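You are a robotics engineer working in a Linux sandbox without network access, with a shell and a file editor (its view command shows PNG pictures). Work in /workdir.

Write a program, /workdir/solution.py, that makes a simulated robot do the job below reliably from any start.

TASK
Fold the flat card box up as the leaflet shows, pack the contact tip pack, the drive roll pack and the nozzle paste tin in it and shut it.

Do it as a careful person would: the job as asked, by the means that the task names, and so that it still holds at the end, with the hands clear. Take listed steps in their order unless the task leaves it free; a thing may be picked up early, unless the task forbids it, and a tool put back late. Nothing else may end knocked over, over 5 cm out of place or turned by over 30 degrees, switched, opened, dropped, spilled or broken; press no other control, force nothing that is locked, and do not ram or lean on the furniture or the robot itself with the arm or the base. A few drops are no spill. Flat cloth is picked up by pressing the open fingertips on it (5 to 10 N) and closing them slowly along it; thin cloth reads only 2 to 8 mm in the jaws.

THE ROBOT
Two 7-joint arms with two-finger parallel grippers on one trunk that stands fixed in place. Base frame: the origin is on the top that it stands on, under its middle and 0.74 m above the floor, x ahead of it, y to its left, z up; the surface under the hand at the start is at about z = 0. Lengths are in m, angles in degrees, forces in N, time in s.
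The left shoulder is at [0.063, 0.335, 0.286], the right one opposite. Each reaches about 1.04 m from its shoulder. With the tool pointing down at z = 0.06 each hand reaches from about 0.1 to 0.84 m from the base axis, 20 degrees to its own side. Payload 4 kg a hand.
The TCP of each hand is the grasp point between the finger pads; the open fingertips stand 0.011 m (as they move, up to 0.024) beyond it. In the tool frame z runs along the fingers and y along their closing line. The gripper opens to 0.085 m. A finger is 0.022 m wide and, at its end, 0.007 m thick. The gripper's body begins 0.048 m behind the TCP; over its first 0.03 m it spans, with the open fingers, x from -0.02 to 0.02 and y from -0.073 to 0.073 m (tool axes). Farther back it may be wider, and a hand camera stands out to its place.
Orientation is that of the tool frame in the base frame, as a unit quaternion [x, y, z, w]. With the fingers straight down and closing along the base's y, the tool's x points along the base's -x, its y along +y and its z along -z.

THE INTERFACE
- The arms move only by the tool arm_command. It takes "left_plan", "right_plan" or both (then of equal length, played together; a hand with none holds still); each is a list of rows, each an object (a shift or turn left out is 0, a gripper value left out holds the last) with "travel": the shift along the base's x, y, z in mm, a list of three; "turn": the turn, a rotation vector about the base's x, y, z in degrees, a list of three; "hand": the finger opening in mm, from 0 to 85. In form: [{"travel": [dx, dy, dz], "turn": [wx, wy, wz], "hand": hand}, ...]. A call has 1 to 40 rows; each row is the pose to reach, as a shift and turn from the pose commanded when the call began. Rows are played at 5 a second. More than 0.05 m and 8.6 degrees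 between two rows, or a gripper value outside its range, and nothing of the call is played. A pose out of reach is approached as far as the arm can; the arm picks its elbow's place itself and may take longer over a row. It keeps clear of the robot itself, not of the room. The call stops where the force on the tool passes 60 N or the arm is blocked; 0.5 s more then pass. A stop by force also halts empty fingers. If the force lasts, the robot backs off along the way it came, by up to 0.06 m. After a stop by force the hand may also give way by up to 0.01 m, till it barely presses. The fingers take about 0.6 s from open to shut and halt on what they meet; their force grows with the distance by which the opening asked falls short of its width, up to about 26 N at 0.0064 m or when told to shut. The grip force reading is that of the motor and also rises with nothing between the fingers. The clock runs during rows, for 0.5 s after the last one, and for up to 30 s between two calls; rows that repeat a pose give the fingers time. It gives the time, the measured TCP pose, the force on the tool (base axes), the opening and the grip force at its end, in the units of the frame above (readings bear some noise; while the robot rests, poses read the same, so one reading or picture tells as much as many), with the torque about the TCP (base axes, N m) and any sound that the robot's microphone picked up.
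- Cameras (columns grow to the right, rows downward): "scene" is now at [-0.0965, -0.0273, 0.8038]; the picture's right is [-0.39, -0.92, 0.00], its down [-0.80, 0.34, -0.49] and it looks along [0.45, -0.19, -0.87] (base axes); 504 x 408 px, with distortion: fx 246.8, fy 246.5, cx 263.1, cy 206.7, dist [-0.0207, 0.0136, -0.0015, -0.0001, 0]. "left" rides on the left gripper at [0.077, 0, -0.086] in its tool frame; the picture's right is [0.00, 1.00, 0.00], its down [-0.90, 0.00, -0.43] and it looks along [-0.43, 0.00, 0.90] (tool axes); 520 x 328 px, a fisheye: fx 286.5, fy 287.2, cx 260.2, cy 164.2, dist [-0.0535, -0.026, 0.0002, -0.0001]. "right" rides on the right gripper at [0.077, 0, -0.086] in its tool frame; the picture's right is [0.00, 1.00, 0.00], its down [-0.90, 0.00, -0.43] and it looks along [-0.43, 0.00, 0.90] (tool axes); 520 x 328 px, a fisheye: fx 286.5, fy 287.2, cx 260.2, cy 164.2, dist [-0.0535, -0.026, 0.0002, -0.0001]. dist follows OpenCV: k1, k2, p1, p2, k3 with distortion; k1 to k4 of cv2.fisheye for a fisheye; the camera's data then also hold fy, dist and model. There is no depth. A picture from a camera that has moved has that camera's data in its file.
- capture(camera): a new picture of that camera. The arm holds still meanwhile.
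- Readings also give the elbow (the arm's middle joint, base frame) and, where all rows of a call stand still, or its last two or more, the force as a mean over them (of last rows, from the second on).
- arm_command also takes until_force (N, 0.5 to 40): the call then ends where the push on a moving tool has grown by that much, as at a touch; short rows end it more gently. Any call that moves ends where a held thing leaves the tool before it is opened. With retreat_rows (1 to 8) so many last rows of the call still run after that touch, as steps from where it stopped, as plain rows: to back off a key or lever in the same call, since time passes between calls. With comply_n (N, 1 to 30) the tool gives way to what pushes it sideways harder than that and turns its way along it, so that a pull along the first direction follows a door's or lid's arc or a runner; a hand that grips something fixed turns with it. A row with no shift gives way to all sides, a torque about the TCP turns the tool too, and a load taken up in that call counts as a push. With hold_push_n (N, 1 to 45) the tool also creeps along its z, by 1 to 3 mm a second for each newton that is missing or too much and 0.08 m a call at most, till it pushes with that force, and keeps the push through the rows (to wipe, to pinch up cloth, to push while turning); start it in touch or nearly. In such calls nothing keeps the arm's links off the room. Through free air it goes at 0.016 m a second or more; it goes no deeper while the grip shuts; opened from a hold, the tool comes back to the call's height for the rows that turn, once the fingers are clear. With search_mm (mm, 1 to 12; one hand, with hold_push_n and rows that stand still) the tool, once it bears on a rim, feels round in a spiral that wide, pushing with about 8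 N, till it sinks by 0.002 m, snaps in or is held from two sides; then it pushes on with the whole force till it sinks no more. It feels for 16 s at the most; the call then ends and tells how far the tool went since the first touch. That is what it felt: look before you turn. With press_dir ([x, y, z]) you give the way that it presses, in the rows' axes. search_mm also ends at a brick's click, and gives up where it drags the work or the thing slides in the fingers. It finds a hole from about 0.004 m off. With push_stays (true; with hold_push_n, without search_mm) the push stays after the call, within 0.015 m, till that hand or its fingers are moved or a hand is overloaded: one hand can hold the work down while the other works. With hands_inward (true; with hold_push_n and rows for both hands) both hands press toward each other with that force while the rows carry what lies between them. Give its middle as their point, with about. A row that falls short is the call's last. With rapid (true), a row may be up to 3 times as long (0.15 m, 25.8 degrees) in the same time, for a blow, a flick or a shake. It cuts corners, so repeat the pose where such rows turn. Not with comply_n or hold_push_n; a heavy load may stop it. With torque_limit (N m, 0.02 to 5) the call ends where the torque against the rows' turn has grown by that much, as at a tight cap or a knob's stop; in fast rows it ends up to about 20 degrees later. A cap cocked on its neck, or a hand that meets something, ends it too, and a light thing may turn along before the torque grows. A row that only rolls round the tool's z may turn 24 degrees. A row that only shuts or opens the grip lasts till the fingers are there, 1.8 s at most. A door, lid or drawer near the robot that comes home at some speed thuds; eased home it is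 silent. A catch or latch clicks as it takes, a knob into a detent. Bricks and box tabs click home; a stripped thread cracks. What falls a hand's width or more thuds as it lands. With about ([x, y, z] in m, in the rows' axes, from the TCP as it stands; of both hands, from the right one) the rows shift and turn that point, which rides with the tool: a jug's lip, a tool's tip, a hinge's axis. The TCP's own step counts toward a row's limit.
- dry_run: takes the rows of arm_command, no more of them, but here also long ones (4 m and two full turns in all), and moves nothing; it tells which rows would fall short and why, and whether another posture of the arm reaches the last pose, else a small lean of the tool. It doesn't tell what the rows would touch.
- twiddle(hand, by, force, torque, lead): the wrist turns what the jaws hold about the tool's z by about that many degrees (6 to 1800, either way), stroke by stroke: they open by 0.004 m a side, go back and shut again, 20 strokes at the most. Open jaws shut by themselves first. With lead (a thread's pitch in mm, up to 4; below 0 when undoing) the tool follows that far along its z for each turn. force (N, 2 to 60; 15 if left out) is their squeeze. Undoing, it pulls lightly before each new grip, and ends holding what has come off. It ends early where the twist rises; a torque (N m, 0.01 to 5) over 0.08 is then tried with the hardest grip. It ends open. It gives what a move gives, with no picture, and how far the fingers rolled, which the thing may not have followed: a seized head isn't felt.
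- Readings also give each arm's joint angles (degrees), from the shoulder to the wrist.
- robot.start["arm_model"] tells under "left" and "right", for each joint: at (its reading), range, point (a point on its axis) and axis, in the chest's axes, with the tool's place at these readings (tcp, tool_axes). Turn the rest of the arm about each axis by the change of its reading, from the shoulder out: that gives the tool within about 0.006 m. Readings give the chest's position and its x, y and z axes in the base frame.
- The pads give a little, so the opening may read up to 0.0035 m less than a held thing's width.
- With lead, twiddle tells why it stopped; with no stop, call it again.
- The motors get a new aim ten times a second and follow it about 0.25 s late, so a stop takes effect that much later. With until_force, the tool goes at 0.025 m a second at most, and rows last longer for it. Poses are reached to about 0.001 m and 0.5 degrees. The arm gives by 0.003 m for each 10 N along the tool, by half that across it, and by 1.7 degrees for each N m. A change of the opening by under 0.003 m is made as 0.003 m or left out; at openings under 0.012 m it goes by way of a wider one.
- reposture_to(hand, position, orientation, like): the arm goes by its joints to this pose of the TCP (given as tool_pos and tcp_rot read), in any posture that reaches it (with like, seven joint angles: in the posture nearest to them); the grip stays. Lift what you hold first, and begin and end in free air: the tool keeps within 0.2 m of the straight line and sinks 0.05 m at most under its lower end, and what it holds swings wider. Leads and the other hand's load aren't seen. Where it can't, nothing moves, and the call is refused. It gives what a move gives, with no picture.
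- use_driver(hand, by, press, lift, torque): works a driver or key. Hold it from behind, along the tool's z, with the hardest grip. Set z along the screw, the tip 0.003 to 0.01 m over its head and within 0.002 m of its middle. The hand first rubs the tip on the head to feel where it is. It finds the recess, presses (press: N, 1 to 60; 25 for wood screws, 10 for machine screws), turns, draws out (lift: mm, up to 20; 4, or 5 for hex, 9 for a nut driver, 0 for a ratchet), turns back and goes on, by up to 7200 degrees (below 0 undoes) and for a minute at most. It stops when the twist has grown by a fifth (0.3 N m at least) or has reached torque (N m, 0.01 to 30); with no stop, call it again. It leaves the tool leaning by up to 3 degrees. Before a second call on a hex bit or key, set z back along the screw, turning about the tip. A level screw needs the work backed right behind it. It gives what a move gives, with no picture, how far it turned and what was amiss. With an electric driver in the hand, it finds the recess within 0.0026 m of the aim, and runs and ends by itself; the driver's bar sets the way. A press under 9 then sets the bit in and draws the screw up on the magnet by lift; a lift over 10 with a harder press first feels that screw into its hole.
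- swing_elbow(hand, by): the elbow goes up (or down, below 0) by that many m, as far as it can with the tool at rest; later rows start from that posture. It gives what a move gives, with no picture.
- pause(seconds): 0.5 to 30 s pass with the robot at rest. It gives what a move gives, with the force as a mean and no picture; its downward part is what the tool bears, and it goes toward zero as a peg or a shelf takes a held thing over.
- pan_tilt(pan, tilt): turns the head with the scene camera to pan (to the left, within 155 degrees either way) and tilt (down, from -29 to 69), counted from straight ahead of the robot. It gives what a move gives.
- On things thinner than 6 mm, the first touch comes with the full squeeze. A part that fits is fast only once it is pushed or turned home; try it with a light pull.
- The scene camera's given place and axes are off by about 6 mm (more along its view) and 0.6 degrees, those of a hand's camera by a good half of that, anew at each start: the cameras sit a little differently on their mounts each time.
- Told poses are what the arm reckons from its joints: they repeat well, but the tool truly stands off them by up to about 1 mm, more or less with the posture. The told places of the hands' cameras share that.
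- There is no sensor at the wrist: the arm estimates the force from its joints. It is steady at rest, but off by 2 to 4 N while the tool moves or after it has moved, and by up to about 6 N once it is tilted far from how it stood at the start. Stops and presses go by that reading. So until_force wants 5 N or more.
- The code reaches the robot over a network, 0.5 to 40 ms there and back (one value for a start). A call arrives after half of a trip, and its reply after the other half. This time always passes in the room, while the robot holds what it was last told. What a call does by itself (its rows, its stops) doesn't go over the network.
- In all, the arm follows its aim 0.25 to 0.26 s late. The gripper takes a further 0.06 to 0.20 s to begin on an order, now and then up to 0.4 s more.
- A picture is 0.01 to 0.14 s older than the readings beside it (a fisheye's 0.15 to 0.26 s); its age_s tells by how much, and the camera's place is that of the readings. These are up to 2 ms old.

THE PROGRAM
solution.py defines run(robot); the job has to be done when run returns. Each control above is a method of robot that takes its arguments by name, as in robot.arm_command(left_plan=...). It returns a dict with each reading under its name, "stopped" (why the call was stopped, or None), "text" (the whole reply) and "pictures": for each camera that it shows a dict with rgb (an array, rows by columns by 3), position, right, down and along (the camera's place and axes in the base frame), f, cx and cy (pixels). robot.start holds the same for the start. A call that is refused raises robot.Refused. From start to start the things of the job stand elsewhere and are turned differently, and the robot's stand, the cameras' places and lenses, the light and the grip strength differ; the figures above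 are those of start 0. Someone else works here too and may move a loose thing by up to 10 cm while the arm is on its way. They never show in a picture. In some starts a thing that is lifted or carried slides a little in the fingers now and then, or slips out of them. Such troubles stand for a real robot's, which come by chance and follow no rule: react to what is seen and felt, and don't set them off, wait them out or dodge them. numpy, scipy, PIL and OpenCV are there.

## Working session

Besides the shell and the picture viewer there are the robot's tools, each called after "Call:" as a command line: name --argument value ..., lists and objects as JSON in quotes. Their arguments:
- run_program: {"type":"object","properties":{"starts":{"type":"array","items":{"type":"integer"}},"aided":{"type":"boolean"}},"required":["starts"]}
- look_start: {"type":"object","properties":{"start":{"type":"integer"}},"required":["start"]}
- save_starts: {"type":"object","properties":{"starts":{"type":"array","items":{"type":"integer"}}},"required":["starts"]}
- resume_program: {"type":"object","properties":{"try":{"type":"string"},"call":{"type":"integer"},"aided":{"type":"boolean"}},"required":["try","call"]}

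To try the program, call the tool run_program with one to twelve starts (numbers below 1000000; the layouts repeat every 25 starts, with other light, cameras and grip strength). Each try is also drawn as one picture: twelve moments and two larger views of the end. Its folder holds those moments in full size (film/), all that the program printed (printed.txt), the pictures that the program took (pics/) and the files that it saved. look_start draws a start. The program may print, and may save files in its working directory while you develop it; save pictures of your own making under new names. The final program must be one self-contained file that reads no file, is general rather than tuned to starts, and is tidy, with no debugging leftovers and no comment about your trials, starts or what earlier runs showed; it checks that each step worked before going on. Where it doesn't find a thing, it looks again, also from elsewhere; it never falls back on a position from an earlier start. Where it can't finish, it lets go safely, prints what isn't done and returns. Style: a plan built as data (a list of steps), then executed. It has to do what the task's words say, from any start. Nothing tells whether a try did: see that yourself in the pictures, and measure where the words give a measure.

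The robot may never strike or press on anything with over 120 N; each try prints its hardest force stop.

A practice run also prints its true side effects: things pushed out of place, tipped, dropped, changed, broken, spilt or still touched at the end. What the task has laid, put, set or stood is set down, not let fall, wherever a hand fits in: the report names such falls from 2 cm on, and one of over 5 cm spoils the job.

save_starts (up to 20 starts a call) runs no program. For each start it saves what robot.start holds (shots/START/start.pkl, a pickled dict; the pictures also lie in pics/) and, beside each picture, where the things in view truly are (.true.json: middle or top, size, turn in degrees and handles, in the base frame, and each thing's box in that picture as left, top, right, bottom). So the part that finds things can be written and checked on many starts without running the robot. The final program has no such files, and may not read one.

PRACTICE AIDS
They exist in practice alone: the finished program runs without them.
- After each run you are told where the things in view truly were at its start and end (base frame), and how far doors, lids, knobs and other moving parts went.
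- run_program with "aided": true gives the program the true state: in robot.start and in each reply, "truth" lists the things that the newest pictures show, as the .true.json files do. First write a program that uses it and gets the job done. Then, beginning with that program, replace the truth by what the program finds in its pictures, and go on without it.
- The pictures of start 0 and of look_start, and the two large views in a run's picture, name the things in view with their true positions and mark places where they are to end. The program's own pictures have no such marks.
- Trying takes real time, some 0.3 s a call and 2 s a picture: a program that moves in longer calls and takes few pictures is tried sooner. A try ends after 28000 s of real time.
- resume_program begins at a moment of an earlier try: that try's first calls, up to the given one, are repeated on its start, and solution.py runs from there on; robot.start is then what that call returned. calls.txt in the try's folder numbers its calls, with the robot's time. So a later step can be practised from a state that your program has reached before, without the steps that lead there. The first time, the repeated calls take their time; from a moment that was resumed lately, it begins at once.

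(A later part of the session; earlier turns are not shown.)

```bash
cd /workdir && cat src/d_*.py src/e_*.py
```

```text
# ---------------------------------------------------------------- choosing postures and routes

@dataclass
class Way:
    """One way for a hand to do something: the poses that it passes, in the frame of the thing."""
    poses: np.ndarray
    opening: float = 0
    cost: float = 0
    detail: dict = field(default_factory=dict)
    hand: str = None
    joints: np.ndarray = None
    merit: float = -9


def rate(hand, ways, frame, scene):
    """Those of the ways that the hand can take, best first, each with its posture and merit."""
    poses = frame @ np.array([way.poses for way in ways])
    opening = np.array([way.opening for way in ways], float)[:, None]
    span = np.linalg.norm(poses[..., :3, 3] - WRIST_TO_TIP * poses[..., :3, 2] - SHOULDER[hand], axis=-1)
    kept = np.flatnonzero((span.min(1) > 255) & (span.max(1) < 722))
    if not len(kept):
        return []
    room = (scene.distance(hand_balls(poses[kept], opening[kept])) - HAND_BALLS[:, 3]).min((1, 2))
    kept, room = kept[room > 6], room[room > 6]
    if not len(kept):
        return []
    joints, elbow, spare = inverse(hand, poses[kept])
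    for k in range(1, joints.shape[1]):
        flipped = np.abs(joints[:, k, :, 0, 4] - joints[:, k - 1, :, 0, 4]) > 90
        joints[:, k] = np.where(flipped[..., None, None], joints[:, k, :, ::-1], joints[:, k])
    margin = (np.minimum(joints - JOINT_LOW, JOINT_HIGH - joints) * vec(1, 1, 1, 3, 1, 1, 1)).min((1, 4))
    jump = np.abs(np.diff(joints[..., :5], axis=1, prepend=joints[:, :1, ..., :5])).max((1, 4))
    jump = np.maximum(jump, np.abs(np.diff(joints[..., 6], axis=1, prepend=joints[:, :1, ..., 6])).max(1) - 90)
    arm_room = (scene.distance(arm_balls(hand, poses[kept][:, :, None], elbow)) - ARM_RADIUS).min((1, 3))
    slack = np.minimum(np.minimum(margin / 25, (75 - jump) / 30), arm_room[..., None] / 40)
    slack = np.minimum(slack, np.minimum(np.minimum(room / 22, spare.min(1) / 45), 1)[:, None, None])
    twist = np.abs(joints[..., 4]).max(1)
    merit = np.where(slack > 0.28, slack - np.abs(SWIVELS)[:, None] / 250 - twist / 900, -9).reshape(len(kept), -1)
    joints = joints.reshape(joints.shape[:2] + (-1, 7))
    rated = [replace(ways[index], hand=hand, joints=joints[k, :, merit[k].argmax()], merit=merit[k].max() - ways[index].cost)
             for k, index in enumerate(kept) if merit[k].max() > -9]
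    return sorted(rated, key=lambda way: -way.merit)


def best_single(ways, frame, scene):
    rated = [way for hand in HANDS for way in rate(hand, ways, frame, scene)[:1]]
    return max(rated, key=lambda way: way.merit, default=None)


def best_pair(works, holds, frame, scene):
    """The best working way and holding way that leave room for each other, and their merit."""
    best = (None, None, -9)
    for hand in HANDS:
        workers = rate(hand, works, frame, scene)[:16]
        holders = rate(OTHER[hand], holds, frame, scene) if workers else []
        if not holders:
            continue
        held = body_balls(OTHER[hand], np.array([way.joints[-1] for way in holders]), 0)
        hold_merit = np.array([way.merit for way in holders])
        for work in workers:
            if work.merit <= best[2]:
                break
            gap = body_gap(body_balls(hand, work.joints, work.opening), held).min(0)
            merit = np.minimum(np.minimum(work.merit, hold_merit + 0.1), gap / 30) + 0.05 * (hold_merit - 1)
            merit[gap < 9] = -9
            if merit.max() > best[2]:
                best = (work, holders[merit.argmax()], merit.max())
    return best


@dataclass
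class Job:
    """A piece of work on the box: its ways, the holds that go with it and the shapes that the box takes."""
    works: list
    holds: list
    states: list
    footing: np.ndarray = field(default_factory=lambda: FOOTING)

    def __post_init__(self):
        self.card = np.unique(np.vstack([card_points(angles, 20) for angles in self.states]).round(1), axis=0)

    def choose(self, box, scene):
        if scene.distance(apply(box, self.card), card=True).min() < 5 or scene.inset(apply(box, self.footing)).min() < 0:
            return None, None, -9
        if self.holds:
            return best_pair(self.works, self.holds, box, scene)
        work = best_single(self.works, box, scene)
        return work, None, work.merit if work else -9


GOOD, FAIR = 0.45, 0.1
FOOTING = np.array([(-55, -50, 0), (55, -50, 0), (-55, 50, 0), (55, 50, 0), (0, 100, 0)], float)


def placed(frames, points):
    return points @ np.swapaxes(frames[:, :3, :3], 1, 2) + frames[:, None, :3, 3]


def find_slide(goal, grips, scene):
    """The best way to slide the box straight to the goal by one of the grips, if there is one."""
    distance, angle = apart(scene.box, goal)
    frames = np.array([between(scene.box, goal, share) for share in np.linspace(0, 1, int(distance / 15 + angle / 4) + 2)])
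    room = scene.distance(placed(frames, card_points(scene.angles)), card=True).min(1)
    inset = scene.inset(placed(frames, FOOTING)).min(1)
    if room.min() < min(room[0] - 1, 8) or inset.min() < min(inset[0] - 1, 10):
        return None
    keys = [between(scene.box, goal, share) for share in np.linspace(0, 1, int(angle / 30) + 3)]
    ways = [replace(grip, poses=np.array([keys[0] @ grip.poses[0]] + [key @ grip.poses[1] for key in keys]
                                         + [keys[-1] @ grip.poses[0]]), detail={**grip.detail, "grip": grip.poses[1]})
            for grip in grips]
    return best_single(ways, np.eye(4), scene)


def find_station(jobs, grips, scene, budget=260):
    """A place within one slide where the first of the jobs, and as many of the next as may be, can be done."""
    steps = np.array(list(product(np.arange(-300, 301, 25), np.arange(-300, 301, 25), np.arange(-60, 61, 10))), float)
    effort = np.hypot(steps[:, 0], steps[:, 1]) + 2.5 * np.abs(steps[:, 2])
    frames = np.array([pose(scene.box[:3, 3] + vec(x, y, 0), turn(Z, yaw) @ scene.box[:3, :3]) for x, y, yaw in steps[np.argsort(effort)]])
    frames = frames[scene.inset(placed(frames, np.vstack([FOOTING, jobs[0].footing]))).min(1) > 15]
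    for points in (jobs[0].card[::9], jobs[0].card):
        frames = frames[scene.distance(placed(frames, points), card=True).min(1) > 12]
    best, best_worth, tried = None, 0, 0
    for frame in frames[np.unique(np.linspace(0, 1, budget) ** 1.5 * (len(frames) - 1)).astype(int)] if len(frames) else []:
        worth = 0
        for job in jobs:
            merit = job.choose(frame, scene)[2]
            if merit < (GOOD if worth else FAIR):
                break
            worth += min(merit + 0.3, 1)
        slide = find_slide(frame, grips, scene) if worth > best_worth + 0.05 else None
        if slide and slide.merit > FAIR:
            best, best_worth = (frame, slide), worth
            if worth > 0.9 * len(jobs):
                break
    return best


class Router:
    """Finds joint-space routes for one arm through free air."""

    def __init__(self, hand, scene, opening, other_body):
        self.hand, self.scene, self.opening, self.other_body = hand, scene, opening, other_body

    def room(self, joints):
        balls = body_balls(self.hand, joints, self.opening)
        gaps = np.minimum(self.scene.distance(balls), balls[..., 2])
        if self.scene.box is not None:
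            gaps = np.minimum(gaps, self.scene.box_distance(balls))
        return np.minimum((gaps - BALL_RADII).min(-1), body_gap(balls, self.other_body[None])[:, 0])

    def clear(self, route):
        """Whether the route has ample room, or at least as much as its ends while it is near them."""
        samples = np.vstack([np.linspace(a, b, int(np.abs(b - a).max() / 2.5) + 2) for a, b in zip(route, route[1:])])
        room = self.room(samples)
        wanted = np.min([least + 0.8 * np.abs(samples - end).max(-1) for end, least in self.ends], 0)
        return bool((room >= np.minimum(wanted, 30)).all())

    def lifted(self, joints, rng):
        target = forward(self.hand, joints)[0]
        shift = rng.normal(0, 1, 3) * vec(50, 50, 0) + rng.uniform(30, 330) * Z
        target = shifted(target, shift) @ pose(np.zeros(3), turn(rng.normal(size=3), rng.uniform(0, 25)))
        return nearest_posture(self.hand, target, joints)

    def route(self, start, goal):
        self.ends = list(zip((start, goal), self.room(np.array([start, goal])) - 3))
        if body_gap(body_balls(self.hand, goal[None], self.opening), self.other_body[None]).min() < 5:
            return None
        if self.clear([start, goal]):
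            return [start, goal]
        rng = np.random.default_rng(0)
        trees = ([[start]], [[goal]])
        found = []
        for attempt in range(500):
            mine, theirs = trees[attempt % 2], trees[1 - attempt % 2]
            branch = mine[rng.integers(len(mine)) if attempt > 60 else 0]
            blend = rng.uniform(0, 0.7) * (rng.random() < 0.6)
            via = self.lifted(branch[-1] + blend * (theirs[0][0] - branch[-1]), rng)
            if (via < JOINT_LOW + 6).any() or (via > JOINT_HIGH - 6).any() or not self.clear([branch[-1], via]):
                continue
            mine.append(branch + [via])
            for rest in sorted(theirs, key=lambda other: np.abs(other[-1] - via).max())[:3] + theirs[:1]:
                if self.clear([via, rest[-1]]):
                    found.append((mine[-1] + rest[::-1])[::1 - 2 * (attempt % 2)])
            if found and attempt > 24:
                return min(found, key=lambda route: np.linalg.norm(np.diff(route, axis=0), axis=1).sum())
        return None

    def strides(self, route):
        """The route in strides so short that the tool keeps near the straight line of each."""
        stops = []
        for a, b in zip(route, route[1:]):
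            tips = forward(self.hand, np.linspace(a, b, 9))[0][:, :3, 3]
            bow = rod_distance(tips, tips[0], tips[-1] + 1e-3, 0).max()
            if bow > 90 or tips[:, 2].min() < tips[[0, -1], 2].min() - 25 or np.abs(b - a).max() > 120:
                stops += self.strides([a, (a + b) / 2, b])
            else:
                stops.append(b)
        return stops


# ---------------------------------------------------------------- driving the robot

class Rig:
    """The robot in this program's units, with the poses last commanded."""

    def __init__(self, robot):
        self.robot, self.reading = robot, robot.start
        self.aim = {hand: self.measured(hand) for hand in HANDS}
        self.home = {hand: self.posture(hand) for hand in HANDS}

    def measured(self, hand):
        axes = Rotation.from_quat(self.reading[hand + "_tcp_rot"]).as_matrix()
        return pose(1000 * np.array(self.reading[hand + "_tool_pos"]) + TCP_TO_TIP * axes[:, 2], axes)

    def force(self, hand):
        return np.array(self.reading[hand + "_contact_force"])

    def opening(self, hand):
        return 1000 * self.reading[hand + "_gripper_width"]

    def posture(self, hand):
        return nearest_posture(hand, self.aim[hand], np.array(self.reading[hand + "_joint angles"]))

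    def body(self, hand):
        return body_balls(hand, self.posture(hand), self.opening(hand))

    def take(self, reply, hands, may_stop=False):
        self.reading = reply
        log_reply(self, reply)
        if reply["stopped"] or "out of reach" in reply["text"]:
            self.aim.update({hand: self.measured(hand) for hand in hands})
            if not may_stop:
                raise Trouble(f"the arm stopped: {reply['stopped'] or 'out of reach'}")

    def rows(self, hand, waypoints, step):
        """Poses and openings, one for each row; a waypoint is a pose or a pose with an opening."""
        rows, last = [], self.aim[hand]
        for waypoint in waypoints:
            target, opening = waypoint if isinstance(waypoint, tuple) else (waypoint, None)
            distance, angle = apart(last, target)
            count = max(1, int(np.ceil(max(distance / step, angle / 8) - 1e-6)))
            rows += [(between(last, target, (k + 1) / count), opening) for k in range(count)]
            last = target
        return rows

    def play(self, plans, step=30, carrying=False, **options):
        """Moves the hands together, each through its waypoints."""
        rows = {hand: self.rows(hand, waypoints, step) for hand, waypoints in plans.items()}
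        first, count = 0, max(map(len, rows.values()))
        while first < count:
            arguments = {}
            for hand, all_rows in rows.items():
                begin, plan = self.aim[hand], []
                for k in range(first, min(first + 40, count)):
                    target, opening = all_rows[min(k, len(all_rows) - 1)]
                    spin = Rotation.from_matrix(target[:3, :3] @ begin[:3, :3].T).as_rotvec()
                    plan.append({"travel": ((target - begin) @ vec(0, 0, -TCP_TO_TIP, 1))[:3].tolist(),
                                 "turn": np.degrees(spin).tolist()})
                    if opening is not None:
                        plan[-1]["hand"] = float(opening)
                arguments[hand + "_plan"], self.aim[hand] = plan, target
            reply = self.robot.arm_command(**arguments, **options)
            let_go = re.search(r"row (\d+).*held thing left", reply["stopped"] or "")
            self.take(reply, plans, "until_force" in options or (let_go and not carrying))
            if let_go:
                remaining = {hand: all_rows[min(first + int(let_go[1]) - 1, len(all_rows) - 1):] for hand, all_rows in rows.items()}
                return self.play(remaining, step + 1, **options)
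            if reply["stopped"]:
                return
            first += 40

    def move(self, hand, *waypoints, **options):
        self.play({hand: waypoints}, **options)

    def nudge(self, hand, shift, **options):
        self.move(hand, shifted(self.aim[hand], shift), **options)

    def grip(self, hand, opening):
        self.move(hand, (self.aim[hand], opening))

    def wait(self, seconds):
        self.take(self.robot.pause(seconds=seconds), ())

    def bear(self, hand, direction, force):
        """Pushes on along the direction till the hand bears on something with that force."""
        for _ in range(5):
            felt = -self.force(hand) @ direction
            lag = (self.aim[hand] - self.measured(hand))[:3, 3] @ direction
            if felt > force - 2:
                return lag
            self.nudge(hand, direction * min((force - felt) / np.clip(felt / max(lag, .5), 1.2, 3.5), 7), step=4)
        raise Trouble("the hand found nothing to bear on")

    def insist(self, hand):
        """Makes up for how far the arm gives under its load."""
        target = self.aim[hand][:3, 3]
        for _ in range(3):
            missing = target - self.measured(hand)[:3, 3]
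            if np.linalg.norm(missing) < 1 or np.linalg.norm(self.force(hand)) > 24:
                break
            self.nudge(hand, missing)

    def travel(self, hand, goal, scene):
        """Takes the arm to the posture through free air; False if there is no route."""
        router = Router(hand, scene, self.opening(hand), self.body(OTHER[hand]))
        start = self.posture(hand)
        if np.abs(goal - start).max() < 0.5:
            return True
        route = router.route(start, goal)
        if route is None:
            return False
        for joints in router.strides(route):
            target = forward(hand, joints)[0]
            reply = self.robot.reposture_to(
                hand=hand, position=(apply(target, -TCP_TO_TIP * Z) / 1000).tolist(),
                orientation=Rotation.from_matrix(target[:3, :3]).as_quat().tolist(), like=joints.tolist())
            self.aim[hand] = target
            self.take(reply, [hand])
            log_stride(self, hand, joints)
        return True
```

```bash
cd /workdir && cat src/g_*.py dev/debug.py dev/base.py dev/e.py dev/fitk.py dev/mk.sh dev/mock.py
```

```text
# ---------------------------------------------------------------- ways to work on the box

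def crease_frame(name, slide=0):
    """On the table under a crease of the flat blank, with x toward the panel's free edge."""
    panel = PANELS[name]
    along = np.cross(Z, panel.out)
    return pose(panel.hinge * vec(1, 1, 0) + slide * along, np.column_stack([panel.out, along, Z]))


def tip_extent(axes, direction):
    """Half the extent of the shut fingertips in a direction."""
    return 11 * abs(axes[:, 0] @ direction) + 7 * abs(axes[:, 1] @ direction)


def stances(camera_sides, leans=(0, -12, 12, -24, 24)):
    """Hand axes for work on a crease along y, each with its cost."""
    return [(upright(side, Y, lean), abs(lean) / 160) for side in camera_sides for lean in leans]


def holding_ways(points, states):
    """Ways to press the card down with shut fingers, clear of the panels in all of the states."""
    ways = []
    for (x, y), lean, bearing, spin in product(points, (12, 26, 40), range(0, 360, 45), range(0, 360, 90)):
        axes = upright(turn(Z, bearing + spin) @ X, turn(Z, bearing) @ X, lean)
        down = pose([x, y, CARD + tip_extent(axes, Z)], axes)
        ways.append(Way(np.array([shifted(down, 75 * Z), down]), cost=lean / 300))
    poses = np.array([[shifted(way.poses[1], rise * Z) for rise in (0, 25, 50)] for way in ways])
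    balls, room = hand_balls(poses, 0), np.inf
    for angles in states:
        frames = panel_frames(angles)
        for name, block in zip(PANELS, panel_blocks(angles)):
            if frames[name][2, 2] < 0.99:
                room = np.minimum(room, (block_distance(balls, *block) - HAND_BALLS[:, 3]).min((1, 2)))
    return [way for way, clear in zip(ways, np.broadcast_to(room, len(ways)) > 5) if clear]


def lifting_ways(name, length, slides, keys, opening=0):
    ways = []
    for slide, (axes, cost) in product(slides, stances((Y, -Y))):
        frame = crease_frame(name, slide)
        poses = [frame @ pose([out, 0, up], axes) for out, up in [(length + 14, 80), (length + 14, 3)] + keys]
        ways.append(Way(np.array(poses), opening, cost + abs(slide) / 600, {"frame": frame, "axes": axes}))
    return ways


class Stroke:
    """Poses of the working hand in the plane across a crease."""

    def __init__(self, way, box):
        self.frame, self.axes = box @ way.detail["frame"], way.detail["axes"]
        self.out = self.frame[:3, 0]

    def at(self, out, up, opening=0, lean=0):
        """The back of the inner finger is `out` from the crease and its tip `up`; the wrist leans outward."""
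        tilt = turn(Y, lean)
        axes = tilt @ self.axes
        place = vec(out, 0, up + tip_extent(self.axes, Z)) + (7 + opening / 2) * tilt[:, 0] + tip_retreat(opening) * axes[:, 2]
        return self.frame @ pose(place, axes), opening


class PadStroke(Stroke):
    """The same for the pad of the outer finger; the hand leans so that the inner finger clears flat card."""

    def at(self, out, up, opening=70, lean=5):
        cosine, sine = cos_sin(lean)
        return super().at(out - (7 + opening) * cosine, up + (14 + opening) * sine, opening, lean)


def arc(stroke, centre, radius, angles):
    cosine, sine = cos_sin(angles)
    return [stroke.at(out, up) for out, up in zip(centre[0] + radius * cosine, centre[1] + radius * sine)]


def tip_up(rig, hand, stroke, edge, length, angle):
    """Lifts a flat panel by friction on its edge, so that it stays raised far enough for a finger to get under it."""
    rig.move(hand, stroke.at(edge + 6, 6))
    rig.move(hand, stroke.at(edge + 6, -1.5), stroke.at(edge - 1, -2), stroke.at(edge - 4, -3.5), step=4)
    give = rig.bear(hand, -stroke.out, 10)
    off = (rig.measured(hand) - stroke.at(edge, 0)[0])[:3, 3] @ stroke.out
    print('   catch off',round(off,1),'give',round(give,1),rig.force(hand)@stroke.frame[:3,:3])
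    stroke.frame = shifted(stroke.frame, off * stroke.out)
    angles, crease = np.linspace(0, angle, int(np.radians(angle) * length / 5) + 2), (edge - length, 0)
    rig.move(hand, *arc(stroke, crease, length - np.interp(angles, (5, 35), (give, 4)), angles),
             *arc(stroke, crease, length + vec(3, 8, 10), angle * vec(.9, .65, .4)), step=10)


def fold_over(rig, hand, stroke, length, angle, dwell):
    """Sweeps a panel that stands ajar far past upright and holds it there, so that it springs back to upright."""
    def on_face(a):
        cosine, sine = cos_sin(a)
        return stroke.at((length - 14) * cosine + 1.5 * sine, 1.5 + (length - 14) * sine - 1.5 * cosine)

    rig.move(hand, stroke.at(length + 9, 25), stroke.at(length + 7, 2.5), step=15)
    rig.move(hand, *arc(stroke, (0, -11), length - 1.5, np.arange(18, 86, 8)), *map(on_face, np.linspace(92, angle, 8)), step=8)
    rig.insist(hand)
    rig.wait(dwell)
    print('   overfold',rig.force(hand),(rig.measured(hand)-on_face(angle)[0])[:3,3]@stroke.frame[:3,:3])
    rig.move(hand, *map(on_face, np.linspace(angle, 80, 5)[1:]), stroke.at(22, 32), stroke.at(22, 80))


def ear_ways(sx, sy):
    """The shut fingers sweep an ear in by its foot; then they open and squeeze it flat against the side."""
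    ways = []
    for side, (outward, endward, cost) in product((Y, -Y), ((18, 0, 0), (18, 12, .03), (18, 24, .12), (24, -8, .15))):
        def at(out, along, up, lean=2):
            axes = turn(Y, lean) @ upright(side, sx * sy * Y, endward)
            return crease_frame(("side", sx)) @ pose([out, sx * sy * (EAR_Y + along), up + 11 * abs(axes[2, 0])], axes)

        def sweep(angle, opening=0):
            (cosine, sine), late = cos_sin(angle), np.clip((angle - 35) / 30, 0, 1)
            radius = 46 - 4 * late
            return at(9 - radius * sine - 7 * late + opening / 2, 12.5 + radius * cosine, 11 + 13 * late,
                      outward + (2 - outward) * late), opening

        shut = (at(-2, -34, 26), 0)
        moves = [
            [(at(74, 42, 75, outward), 0), at(54, 42, 12, outward)],
            [sweep(angle) for angle in range(-39, 66, 13)],
            [sweep(65, opening) for opening in (14, 28, 42, 56, 64, 64)],
            [sweep(80, 64), sweep(90, 64), at(-8, 2, 25)] + [(at(out, along, 26), opening) for out, along, opening in (
                (-14, -4, 52), (-15, -12, 48), (-14, -20, 42), (-10, -27, 30), (-6, -32, 16))] + [shut, shut, shut],
            [(at(-2, -34, 26), 36), at(-2, -34, 26), at(-8, -36, 36), *[at(-21, -36, 36)] * 4, at(-8, -36, 50), at(-2, -36, 85)]]
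        keys = [moves[0][0][0], moves[0][1], sweep(45)[0], sweep(90, 64)[0], shut[0], moves[-1][-1]]
        ways.append(Way(np.array(keys), 40, cost, {"moves": moves}))
    return ways


def carried(frame, waypoints):
    return [(frame @ point[0], point[1]) if isinstance(point, tuple) else frame @ point for point in waypoints]


def fold_ear(rig, hand, way, box, peek):
    for k, waypoints in enumerate(way.detail["moves"]):
        rig.move(hand, *carried(box, waypoints), step=30 if k == 0 else 12)
        if k in (2, 3): peek()


def pinching_ways(walls):
    """Ways to take hold of a raised wall from above."""
    ways = []
    for name, slide, (axes, cost) in product(walls, (0, -25, 25), stances((Y, -Y), (0, -15, 15, -30, 30))):
        grip = crease_frame(name, slide) @ pose([-3.5 * (name == "front"), 0, 22 + tip_extent(axes, Z)], axes)
        ways.append(Way(np.array([shifted(grip, 62 * Z), grip]), 45, cost + abs(slide) / 500))
    return ways


ROLL_OVER = [(20, 80), (-12, 86), (-20, 86, 14, 4), (-28, 83, 30, 8), (-34, 79, 44, 12), (-38, 74, 58, 15), (-38, 74, 58, 15),
             (-43, 60, 58, 15), (-49, 52, 58, 15), (-51, 45, 50, 12), (-49, 36, 45, 6), (-45, 28, 41), (-41, 21, 38, -5),
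             (-37, 16, 35, -8), (-30, 16, 27, -6), (-24, 17, 20, -4), (-19, 18, 14, -2), *[(-15.5, 19, 10)] * 2,
             *[(-14, 19, 7)] * 2, *[(-14, 12, 7)] * 2, *[(-25.5, 14, 30)] * 2, (-25.5, 85, 30)]


def roll_front(rig, hand, stroke, peek):
    tip_up(rig, hand, stroke, -INNER_EDGE - WALL_Y, 55, 80)
    rig.move(hand, stroke.at(118, 6), stroke.at(102, 6), *arc(stroke, (0, -20), 96, np.arange(20, 66, 5)), step=8)
    rig.move(hand, *[stroke.at(*point) for point in ROLL_OVER], step=8)


def ledge_ways():
    """Ways to rest the fingertips on the top of the double front wall, clear of the lid."""
    ways = []
    for x, lean, side in product((0, -30, 30, -55, 55), (8, 14), (Y, -Y)):
        down = pose(vec(x, -WALL_Y - 5.5, WALL_HEIGHT + CARD - 0.8), upright(side, -Y, lean))
        ways.append(Way(np.array([shifted(down, 50 * Z), down]), cost=abs(x) / 500))
    return ways


def lid_point(back, lid, radius):
    """Where a point of the lid is, out from the back wall's crease and up, for the angles of the two creases."""
    return WALL_HEIGHT * np.array(cos_sin(back)) + radius * np.array(cos_sin(back + lid))


def raise_back(rig, hand, stroke, pad):
    """Lifts the lid by its edge, takes hold of it, stands the back wall upright by it and lays the lid down again."""
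    def held(back, lid, longer=0, higher=0):
        return pad.at(*lid_point(back, lid, FLAP_Y - LID_Y + longer) + (0, 22 + higher), 0, 0)[0]

    length = FLAP_Y + TUCK - LID_Y
    edge = WALL_HEIGHT + length
    tip_up(rig, hand, stroke, edge, length, 48)
    pad.frame = stroke.frame
    rig.move(hand, stroke.at(edge + 12, 100), *[pad.at(edge + 9, 100, 70, 8)] * 2, pad.at(edge + 9, 12, 70, 8), step=20)
    path = np.vstack([np.linspace(first, last, 6) for first, last in (
        ((0, 10, 70), (0, 38, 70)), ((1, 40, 65), (6, 52, 40)), ((7, 53, 36), (12, 56, 16)))])
    rig.move(hand, *[pad.at(*lid_point(back, lid, length - 4) - (0, 22), opening, 8) for back, lid, opening in path],
             *[pad.at(*lid_point(12, 56, length - 4) - (8, 22), 0, 8)] * 4, step=12)
    rig.move(hand, *[held(*angles) for angles in np.linspace((14, 56), (90, 22), 10)], held(90, 22, 1), held(90, 22, 1))
    rig.move(hand, *[held(*angles, -1) for angles in np.linspace((80, 22), (30, 15), 7)],
             *[held(*angles, 0, 5) for angles in np.linspace((25, 12), (0, 0), 5)])
    rig.move(hand, *[pad.at(edge - 4, 60, 70, 0)] * 3, pad.at(edge, 140, 70, 0))
np.set_printoptions(precision=1,suppress=True,linewidth=150)
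def log_reply(rig,o):
    import json
    if type(rig.robot).__name__!='Mock':
        with open('contact.txt','a') as f:
            for h in HANDS: f.write(json.dumps(dict(h=h,aim=rig.aim[h].round(4).tolist(),m=rig.measured(h).round(4).tolist(),F=list(o[h+'_contact_force']),T=list(o[h+'_torque']),q=list(o[h+'_joint angles']),stop=o['stopped']))+'\n')
    for l in o['text'].split('\n'):
        k=l.split(':')[0]
        if k in('clock','chest position','chest axes','head pan, tilt') or k.startswith(('left_','right_')) or 'joints allow' in k or 'as much as was asked' in l or not l: continue
        print('   !',l[:170])
def log_stride(rig,h,q):
    d=np.array(rig.reading[h+'_joint angles'])-q
    if np.abs(d).max()>12 or VERBOSE: print('  stride',h,rig.reading['clock'],np.round(q),'off',np.round(d))
VERBOSE=False
TN={'front wall':'front','wall top':'top','inner wall':'inner','back wall':'back','lid':'lid','lid flap':'flap'}
for _n,_s in(('right',1),('left',-1)):
    TN[_n+' side']=('side',_s); TN[_n+' lid wing']=('wing',_s); TN[_n+' front ear']=('ear',_s,-1); TN[_n+' back ear']=('ear',_s,1)
def short(k): return k if isinstance(k,str) else 'RL'[k[1]<0]+('' if len(k)<3 else 'bf'[k[2]<0])+k[0]
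def use_truth(scene,T,tag='',only=None,keep=False):
    out=[]
    for t in T:
        if 'centre' not in t: continue
        n=t['name']; f=flat_pose(t['centre'][0]*1000,t['centre'][1]*1000,t.get('yaw',0))
        if 'now' in t:
            k=TN[n[14:]]; scene.angles[k]=t['now']
            if abs(t['now'])>1.5 and (only is None or any(o in short(k) for o in only)): out.append(f"{short(k)}={t['now']:.0f}")
        elif n=='flat card box':
            if scene.box is not None:
                d=unapply(scene.box,f[:3,3]); a=wrap(yaw_of(f)-yaw_of(scene.box))
                if np.linalg.norm(d)>1.5 or abs(a)>1.1 or t['tilt']: out.append(f"MOVED {d[:2]} {a:.0f} tilt {t['tilt']}")
            if not keep: scene.box=f
        elif n=='leaflet': scene.leaflet=f
        elif n in ITEMS: scene.items[n]=f
    if tag is not None: print('  look',tag,' '.join(sorted(out)))
def look(rig,scene,cam='scene',tag='',only=None,keep=False):
    use_truth(scene,rig.robot.capture(camera=cam)['truth'],tag,only,keep)
def rep(rig,scene,h,tag=''):
    m=unapply(scene.box,rig.measured(h)[:3,3]); a=unapply(scene.box,rig.aim[h][:3,3])
    print(f"{tag} {h[0]} t={rig.reading['clock']} tip={m} err={m-a} F={rig.force(h)@scene.box[:3,:3]} w={rig.opening(h):.1f}")
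def start(robot,saved=None):
    rig=Rig(robot); sc=Scene()
    if saved:
        sc.box=flat_pose(*saved['box']); sc.leaflet=flat_pose(*saved['leaflet']); sc.angles=dict(saved['angles']); sc.items={k:flat_pose(*v) for k,v in saved['items'].items()}
    else: use_truth(sc,robot.start['truth'])
    sc.table=np.array([[-.7071,-.7071,250],[.7071,-.7071,1000]]) if abs(yaw_of(sc.box))<120 or saved else np.array([[1,0,300.],[0,1,700]])
    rig.home={h:nearest_posture(h,pose(p,upright(-X)),vec(*q)) for h,p,q in(('left',[544,-3,330],[32.6, 40.9, -4.9, 42.6, 3.2, 96.6, 144.0]),('right',[413,-554,261],[-10.7, 17.1, 29.4, 92.0, -8.7, 73.1, -138.4]))}
    return rig,sc
def lift(rig,h):
    z=rig.aim[h][2,3]
    if z<75: rig.nudge(h,(80-z)*Z)
def go(rig,sc,goals):
    order=list(goals)
    for plan in (order,order[::-1]):
        if rig.travel(plan[0],goals[plan[0]],sc):
            if len(plan)==1 or rig.travel(plan[1],goals[plan[1]],sc): return
    h=OTHER[order[0]]
    assert rig.travel(h,rig.home[h],sc)
    for h in order: assert rig.travel(h,goals[h],sc)
held={}
def pair(rig,sc,works,holds,force=24):
    w,h,m=best_pair(works,holds,sc.box,sc)
    if held:
        keep=[x for x in holds if np.allclose(x.poses,held['way'].poses)]
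        w2,h2,m2=best_pair(works,keep,sc.box,sc) if keep else (None,None,-9)
        if m2>max(m-.25,0) and h2.hand==held['way'].hand:
            print('pair keep',round(m2,2),w2.hand,w2.poses[1][:3,3],w2.poses[1][:3,2]); lift(rig,w2.hand)
            if rig.travel(w2.hand,w2.joints[0],sc): return w2
    print('pair',round(m,2),w.hand,w.poses[1][:3,3],w.poses[1][:3,2],'hold',h.poses[1][:3,3],h.poses[1][:3,2])
    for x in HANDS: lift(rig,x)
    if rig.opening(h.hand)>3: rig.grip(h.hand,0)
    go(rig,sc,{h.hand:h.joints[0],w.hand:w.joints[0]})
    rig.move(h.hand,shifted(sc.box@h.poses[1],8*Z)); rig.nudge(h.hand,-12*Z,step=5); rig.bear(h.hand,-Z,force)
    held['way']=h; look(rig,sc,w.hand,None)
    return w

def slide(rig,sc,goal,w):
    print('slide',w.hand,round(w.merit,2),unapply(sc.box,goal[:3,3]),round(wrap(yaw_of(goal)-yaw_of(sc.box))))
    for x in HANDS: lift(rig,x)
    held.clear(); o=OTHER[w.hand]
    if body_gap(body_balls(w.hand,w.joints,45),rig.body(o)[None]).min()<30: assert rig.travel(o,rig.home[o],sc)
    go(rig,sc,{w.hand:w.joints[0]}); g=w.detail['grip']; h=w.hand
    rig.move(h,(w.poses[0],45),w.poses[0],w.poses[1]); rig.grip(h,0)
    rig.move(h,*[between(sc.box,goal,t)@g for t in np.linspace(0,1,9)[1:]],step=15)
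    rig.grip(h,30); rig.move(h,w.poses[-1]); sc.box=goal
    look(rig,sc,h,'slid')
def ready(rig,sc,jobs,walls):
    if jobs[0].choose(sc.box,sc)[2]<GOOD and walls:
        r=find_station(jobs,pinching_ways(walls),sc)
        if r and not np.allclose(r[0],sc.box): slide(rig,sc,*r)
    return pair(rig,sc,jobs[0].works,jobs[0].holds)
def dump(sc):
    f=lambda T:[round(float(v),1) for v in(T[0,3],T[1,3],yaw_of(T))]
    print('SAVED',dict(box=f(sc.box),leaflet=f(sc.leaflet),angles={k:round(v) for k,v in sc.angles.items() if abs(v)>2},items={k:f(v) for k,v in sc.items.items()}))
def tray_jobs():
    pts=list(product((-50,-25,0,25,50),(-45,0,45))); A={}; jobs=[]
    for sx in(1,-1):
        n=('side',sx); E={('ear',sx,sy):-28 for sy in(1,-1)}; st=[{**A,n:a} for a in(0,45,90,115,140)]+[{**A,n:a,**{k:b for k in E}} for a,b in((155,-60),(120,-30),(90,-30))]
        jobs.append((n,Job(lifting_ways(n,53,(0,-30,30),[(10,35),(-22,22),(30,80)]),holding_ways(pts,st),st))); A[n]=90; A.update(E)
    for sx,sy in product((-1,1),(1,-1)):
        n=('ear',sx,sy); st=[{**A,n:a} for a in(-28,0,45,90,130,170)]
        jobs.append((n,Job(ear_ways(sx,sy),holding_ways(pts,st),st))); A[n]=90
    st=[{**A,'front':a,'top':b,'inner':b} for a,b in((0,0),(45,10),(90,0),(90,25),(90,45),(90,70))]
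    jobs.append(('front',Job(lifting_ways('front',111.4,(0,-15,15),[(60,70),(20,88),(-12,58),(-3,22),(-3,85)],56),holding_ways(pts,st),st)))
    return jobs
def run_tray(rig,sc,first=0):
    jobs=tray_jobs()
    for i,(n,job) in list(enumerate(jobs))[first:]:
        if n=='front': dump(sc)
        w=ready(rig,sc,[j for _,j in jobs[i:]],[k for k in(('side',1),('side',-1)) if sc.angles.get(k,0)>50])
        if n[0]=='side':
            fold_over(rig,w.hand,Stroke(w,sc.box),53,158,5); look(rig,sc,w.hand,'side'); sc.angles[n]=90; sc.angles.update({('ear',n[1],sy):-28 for sy in(1,-1)})
        elif n[0]=='ear':
            def peek(): pass
            fold_ear(rig,w.hand,w,sc.box,peek); rig.wait(.5); look(rig,sc,w.hand,'ear'); sc.angles[n]=90
        else:
            def peek(): rep(rig,sc,w.hand); look(rig,sc,w.hand,keep=True,only=['front','top','inner','side','fear'])
            roll_front(rig,w.hand,Stroke(w,sc.box),peek)
S={'box': [281.0, -353.0, 80.0], 'leaflet': [491.0, -63.0, -47.0], 'angles': {}, 'items': {'contact tip pack': [430.0, -714.0, -146.0], 'drive roll pack': [392.0, -583.0, -179.0], 'nozzle paste tin': [612.0, -626.0, -98.0]}}
TRAY={'front':90,'top':90,'inner':90,**{('side',s):90 for s in(1,-1)},**{('ear',s,t):90 for s in(1,-1) for t in(1,-1)}}
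LIDFOOT=np.array([(-70,150,0),(70,150,0),(-70,275,0),(70,275,0)],float)
WALLS=[('side',1),('side',-1),'front']
def back_job():
    A=dict(TRAY)
    st=[{**A,'back':b,'lid':l} for b,l in((0,0),(0,40),(46,42),(90,0),(60,0))]
    keys=[tuple(lid_point(b,l,180)-(35*(b<40),0)) for b,l in((0,0),(0,40),(46,42),(90,0),(50,0))]
    return Job(lifting_ways('back',200,(0,-25,25),keys,70),holding_ways(list(product((-25,0,25),(-25,0,25))),st),st,LIDFOOT)
def lid_jobs():
    A={**TRAY,'flap':40}; pts=list(product((-50,-25,0,25,50),(160,195,230))); jobs=[]
    for n,L,sl in((('wing',1),45,(15,0,30)),(('wing',-1),45,(-15,0,-30)),('flap',45,(0,-25,25))):
        st=[{**A,n:a} for a in(0,45,90,125,160)]
        jobs.append((n,Job(lifting_ways(n,L,sl,[(10,30),(-22,18),(30,80)]),holding_ways(pts,st),st,LIDFOOT))); A[n]=95
    return jobs
def run(robot):
    rig,sc=start(robot); rng=np.random.default_rng(int(abs(sc.box[0,3])))
    for h in HANDS: rig.grip(h,0)
    n=0
    while n<9:
        p=vec(rng.uniform(100,800),rng.uniform(-700,300),0); axes=upright(turn(Z,rng.uniform(0,360))@X,turn(Z,rng.uniform(0,360))@X,rng.choice([0,0,12,25,35]))
        d=pose(p+tip_extent(axes,Z)*Z,axes)
        if sc.inset(p)<30 or sc.box_distance(p[None])[0]<50 or sc.distance(p[None])[0]<90 or (p[0]+p[1])*.7071>380: continue
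        h=HANDS[n%2]; w=rate(h,[Way(np.array([shifted(d,90*Z),d]))],np.eye(4),sc)
        if not w or w[0].merit<.2 or not rig.travel(h,w[0].joints[0],sc): continue
        n+=1; rig.move(h,shifted(d,5*Z)); rig.nudge(h,-8*Z,step=5); rig.bear(h,-Z,22); a=rig.aim[h]
        for s in (X,-X,Y,-Y): rig.move(h,shifted(a,5*s),step=5)
        rig.move(h,a); rig.move(h,shifted(d,90*Z)); print(h,p,rig.reading['clock'])
import json,glob,sys,numpy as np,runpy
from scipy.optimize import nnls
G={}; exec(''.join(open(f).read() for f in sorted(glob.glob('/workdir/src/[ab]_*.py'))),G); globals().update({k:v for k,v in G.items() if not k.startswith('__')})
np.set_printoptions(precision=2,suppress=True,linewidth=170)
def jac(h,q):
    P=forward(h,np.vstack([q,q+np.eye(7)*.01]))[0]; s=np.radians(.01)
    return np.array([np.r_[(p[:3,3]-P[0][:3,3])/1000,Rotation.from_matrix(p[:3,:3]@P[0][:3,:3].T).as_rotvec()]/s for p in P[1:]]).T
A=[];b=[];seen=set();FF=[]
for f in sys.argv[1:]:
  for l in open(f):
    d=json.loads(l); F=np.array(d['F']); aim=np.array(d['aim']); m=np.array(d['m']); e=m[:3,3]-aim[:3,3]
    key=(d['h'],tuple(aim[:3,3].round(1)))
    if np.linalg.norm(F)<6 or d['stop'] or key in seen or e@F/(F@F)<.2: continue
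    seen.add(key); J=jac(d['h'],np.array(d['q'])); R=m[:3,:3]
    tau=J[:3].T@F; A.append(np.c_[J[:3]*tau*1000,R[:,:2]@(R[:,:2].T@F),R[:,2]*(R[:,2]@F)]); b.append(e); FF.append(F)
A=np.array(A);b=np.array(b);FF=np.array(FF)
for name,g in (('all',np.eye(9)),('joints',np.eye(9)[:,:7]),('groups',np.array([[1,1,1,1,0,0,0,0,0],[0,0,0,0,1,1,1,0,0]]).T),('groups+tool',np.array([[1,1,1,1,0,0,0,0,0],[0,0,0,0,1,1,1,0,0],[0]*7+[1,0],[0]*8+[1]]).T),('3g',np.array([[1,1,0,0,0,0,0,0,0],[0,0,1,1,0,0,0,0,0],[0,0,0,0,1,1,1,0,0]]).T),('tool',np.eye(9)[:,7:])):
    y,_=nnls(A.reshape(-1,9)@g,b.ravel()); r=A@g@y-b; print(name,len(A),'1/K*1e3',y*1e3,'rms',r.std(0))
#!/bin/bash
cd /workdir; cat src/[a-e]_*.py src/g_*.py dev/debug.py dev/base.py dev/e.py > solution.py
"""Kinematic stand-in for the robot: catches crashes and unreachable rows."""
import sys, pickle, json, numpy as np, runpy, time
from scipy.spatial.transform import Rotation as Rot
G=runpy.run_path('/workdir/solution.py')
class Mock:
    class Refused(Exception): pass
    def __init__(s,n):
        s.start=pickle.load(open(f'/workdir/shots/{n}/start.pkl','rb'))
        s.start['truth']=json.load(open(f'/workdir/shots/{n}/pics/000_scene.true.json'))['things']
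        s.st={k:v for k,v in s.start.items()}; s.n=0; s.t=0; s.st['truth']=[]
    def reply(s):
        s.n+=1; o=dict(s.st); o.update(stopped=None,text='',clock=round(s.t,1)); return o
    def put(s,h,p,R,like=None):
        T=G['pose'](np.array(p)*1000+24*R[:,2],R)
        q=G['nearest_posture'](h,T,np.array(like if like is not None else s.st[h+'_joint angles']))
        m=np.minimum(q-G['JOINT_LOW'],G['JOINT_HIGH']-q).min()
        if m<2 or G['inverse'](h,T)[2]<2: print('REACH',s.n+1,h,np.round(p,3),round(m),file=sys.stderr)
        s.st[h+'_tool_pos']=list(p); s.st[h+'_tcp_rot']=Rot.from_matrix(R).as_quat().tolist(); s.st[h+'_joint angles']=q
    def arm_command(s,**k):
        for h in('left','right'):
            rows=k.get(h+'_plan')
            if not rows: continue
            p=np.array(s.st[h+'_tool_pos']); R=Rot.from_quat(s.st[h+'_tcp_rot']).as_matrix(); last=np.zeros(3)
            for i,r in enumerate(rows):
                t=np.array(r.get('travel',[0,0,0])); assert np.linalg.norm(t-last)<=50.01; last=t
                assert 0<=r.get('hand',0)<=85
                if 'hand' in r: s.st[h+'_gripper_width']=r['hand']/1000
                if i%3==0 or i==len(rows)-1: s.put(h,p+t/1000,Rot.from_rotvec(np.radians(r.get('turn',[0,0,0]))).as_matrix()@R)
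            s.t+=.5+.2*len(rows)
        return s.reply()
    def reposture_to(s,hand,position,orientation,like=None):
        s.t+=1+np.abs(np.array(like)-s.st[hand+'_joint angles']).max()/30
        s.put(hand,position,Rot.from_quat(orientation).as_matrix(),like); return s.reply()
    def pause(s,seconds): s.t+=seconds; return s.reply()
    def capture(s,camera): return s.reply()
    def pan_tilt(s,pan,tilt): return s.reply()
G['Rig'].bear=lambda s,h,d,f: s.nudge(h,d*5) or 5
m=Mock(int(sys.argv[1])); t=time.time()
G['run'](m)
print('mock ok',m.n,'calls',round(m.t),'s; cpu',round(time.time()-t))
```

View /workdir/pics/leaf.png

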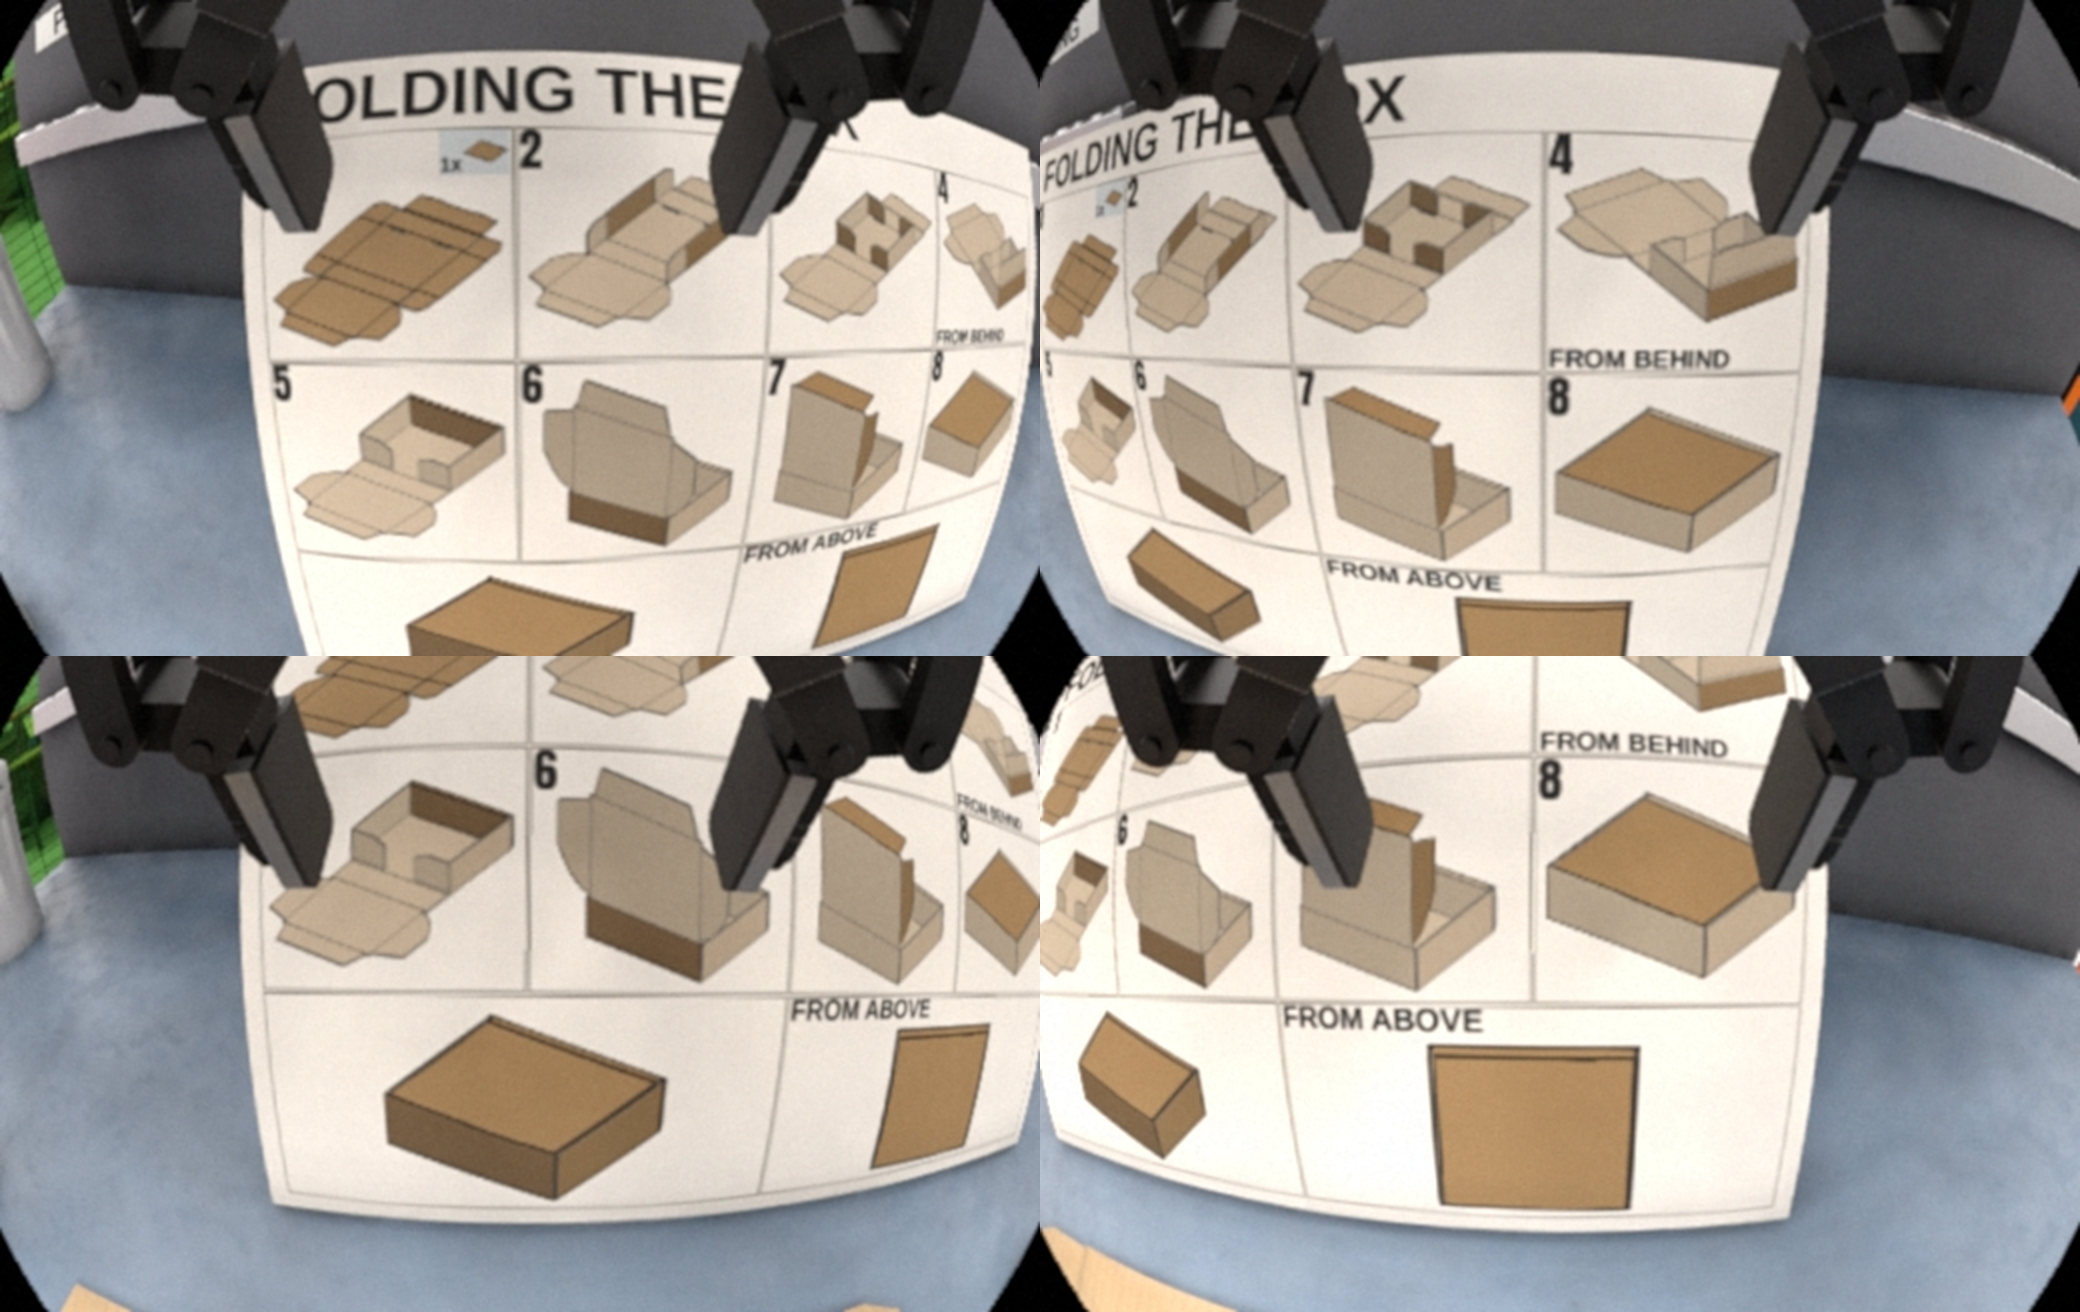

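```bash
cd /workdir && python3 dev/fitk.py runs/04[3-9]_start12/contact.txt runs/050_*/contact.txt; ls runs/050_start5; cat runs/050_start5/calls.txt; cat runs/050_start5/printed.txt | tail -20; python3 - <<'E'
import json,numpy as np
np.set_printoptions(precision=1,suppress=True,linewidth=170)
for l in open('runs/050_start5/contact.txt'):
    d=json.loads(l); print(d['h'],np.array(d['aim'])[:3,3],np.array(d['m'])[:3,3],d['F'],d['q'],d['stop'])
E
```

```text
all 130 1/K*1e3 [  1.13   1.04   0.73   0.82   0.61   0.86   0.   212.56 307.25] rms [1.   0.73 1.14]
joints 130 1/K*1e3 [1.69 2.01 0.67 0.   0.56 4.17 0.  ] rms [1.7  1.61 2.85]
groups 130 1/K*1e3 [1.52 2.11] rms [2.08 1.6  2.6 ]
groups+tool 130 1/K*1e3 [  0.97   0.91 181.74 317.56] rms [0.99 0.72 1.17]
3g 130 1/K*1e3 [1.97 0.   4.06] rms [1.65 1.63 2.89]
tool 130 1/K*1e3 [405.24 473.75] rms [2.69 1.65 3.43]
calls.txt
contact.txt
film
film.png
pics
printed.txt
solution.py
1 1.4 s arm_command
2 3.3 s arm_command
3 7.8 s reposture_to
  look  
   ! stops so far: 1
   ! stopped (left hand): the arm was blocked; the commanded pose is now the measured one
Traceback (most recent call last):
  File "solution.py", line 983, in run
    if not w or w[0].merit<.2 or not rig.travel(h,w[0].joints[0],sc): continue
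                                     ~~~~~~~~~~^^^^^^^^^^^^^^^^^^^^^
  File "solution.py", line 647, in travel
    self.take(reply, [hand])
    ~~~~~~~~~^^^^^^^^^^^^^^^
  File "solution.py", line 562, in take
    raise Trouble(f"the arm stopped: {reply['stopped'] or 'out of reach'}")
<run_path>.Trouble: the arm stopped: stopped (left hand): the arm was blocked; the commanded pose is now the measured one
left [542.8 -19.7 316. ] [542.9 -19.7 315.9] [0.0, 0.2, -0.1] [35.4, 43.0, -1.2, 36.8, 0.8, 100.2, 143.9] None
right [ 411.1 -553.9  299.6] [ 411.1 -553.9  299.6] [-0.2, -0.2, -0.1] [-10.5, 15.6, 29.8, 86.8, -7.7, 79.7, -139.2] None
left [542.8 -19.7 316. ] [542.9 -19.7 315.9] [0.0, 0.0, 0.1] [35.4, 43.0, -1.2, 36.8, 0.8, 100.2, 143.9] None
right [ 411.1 -553.9  299.6] [ 411.2 -553.9  299.5] [0.0, 0.0, -0.1] [-10.5, 15.6, 29.8, 86.8, -7.7, 79.7, -139.2] None
left [533.3 123.9 370.5] [508.6  56.5 384.1] [-0.2, -0.7, 1.2] [22.6, 27.7, 1.9, 53.6, -16.2, 96.6, 73.9] stopped (left hand): the arm was blocked; the commanded pose is now the measured one
right [ 411.1 -553.9  299.6] [ 411.4 -553.6  299.5] [2.0, 0.4, 0.2] [-10.5, 15.6, 29.8, 86.8, -7.7, 79.7, -139.2] stopped (left hand): the arm was blocked; the commanded pose is now the measured one
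```

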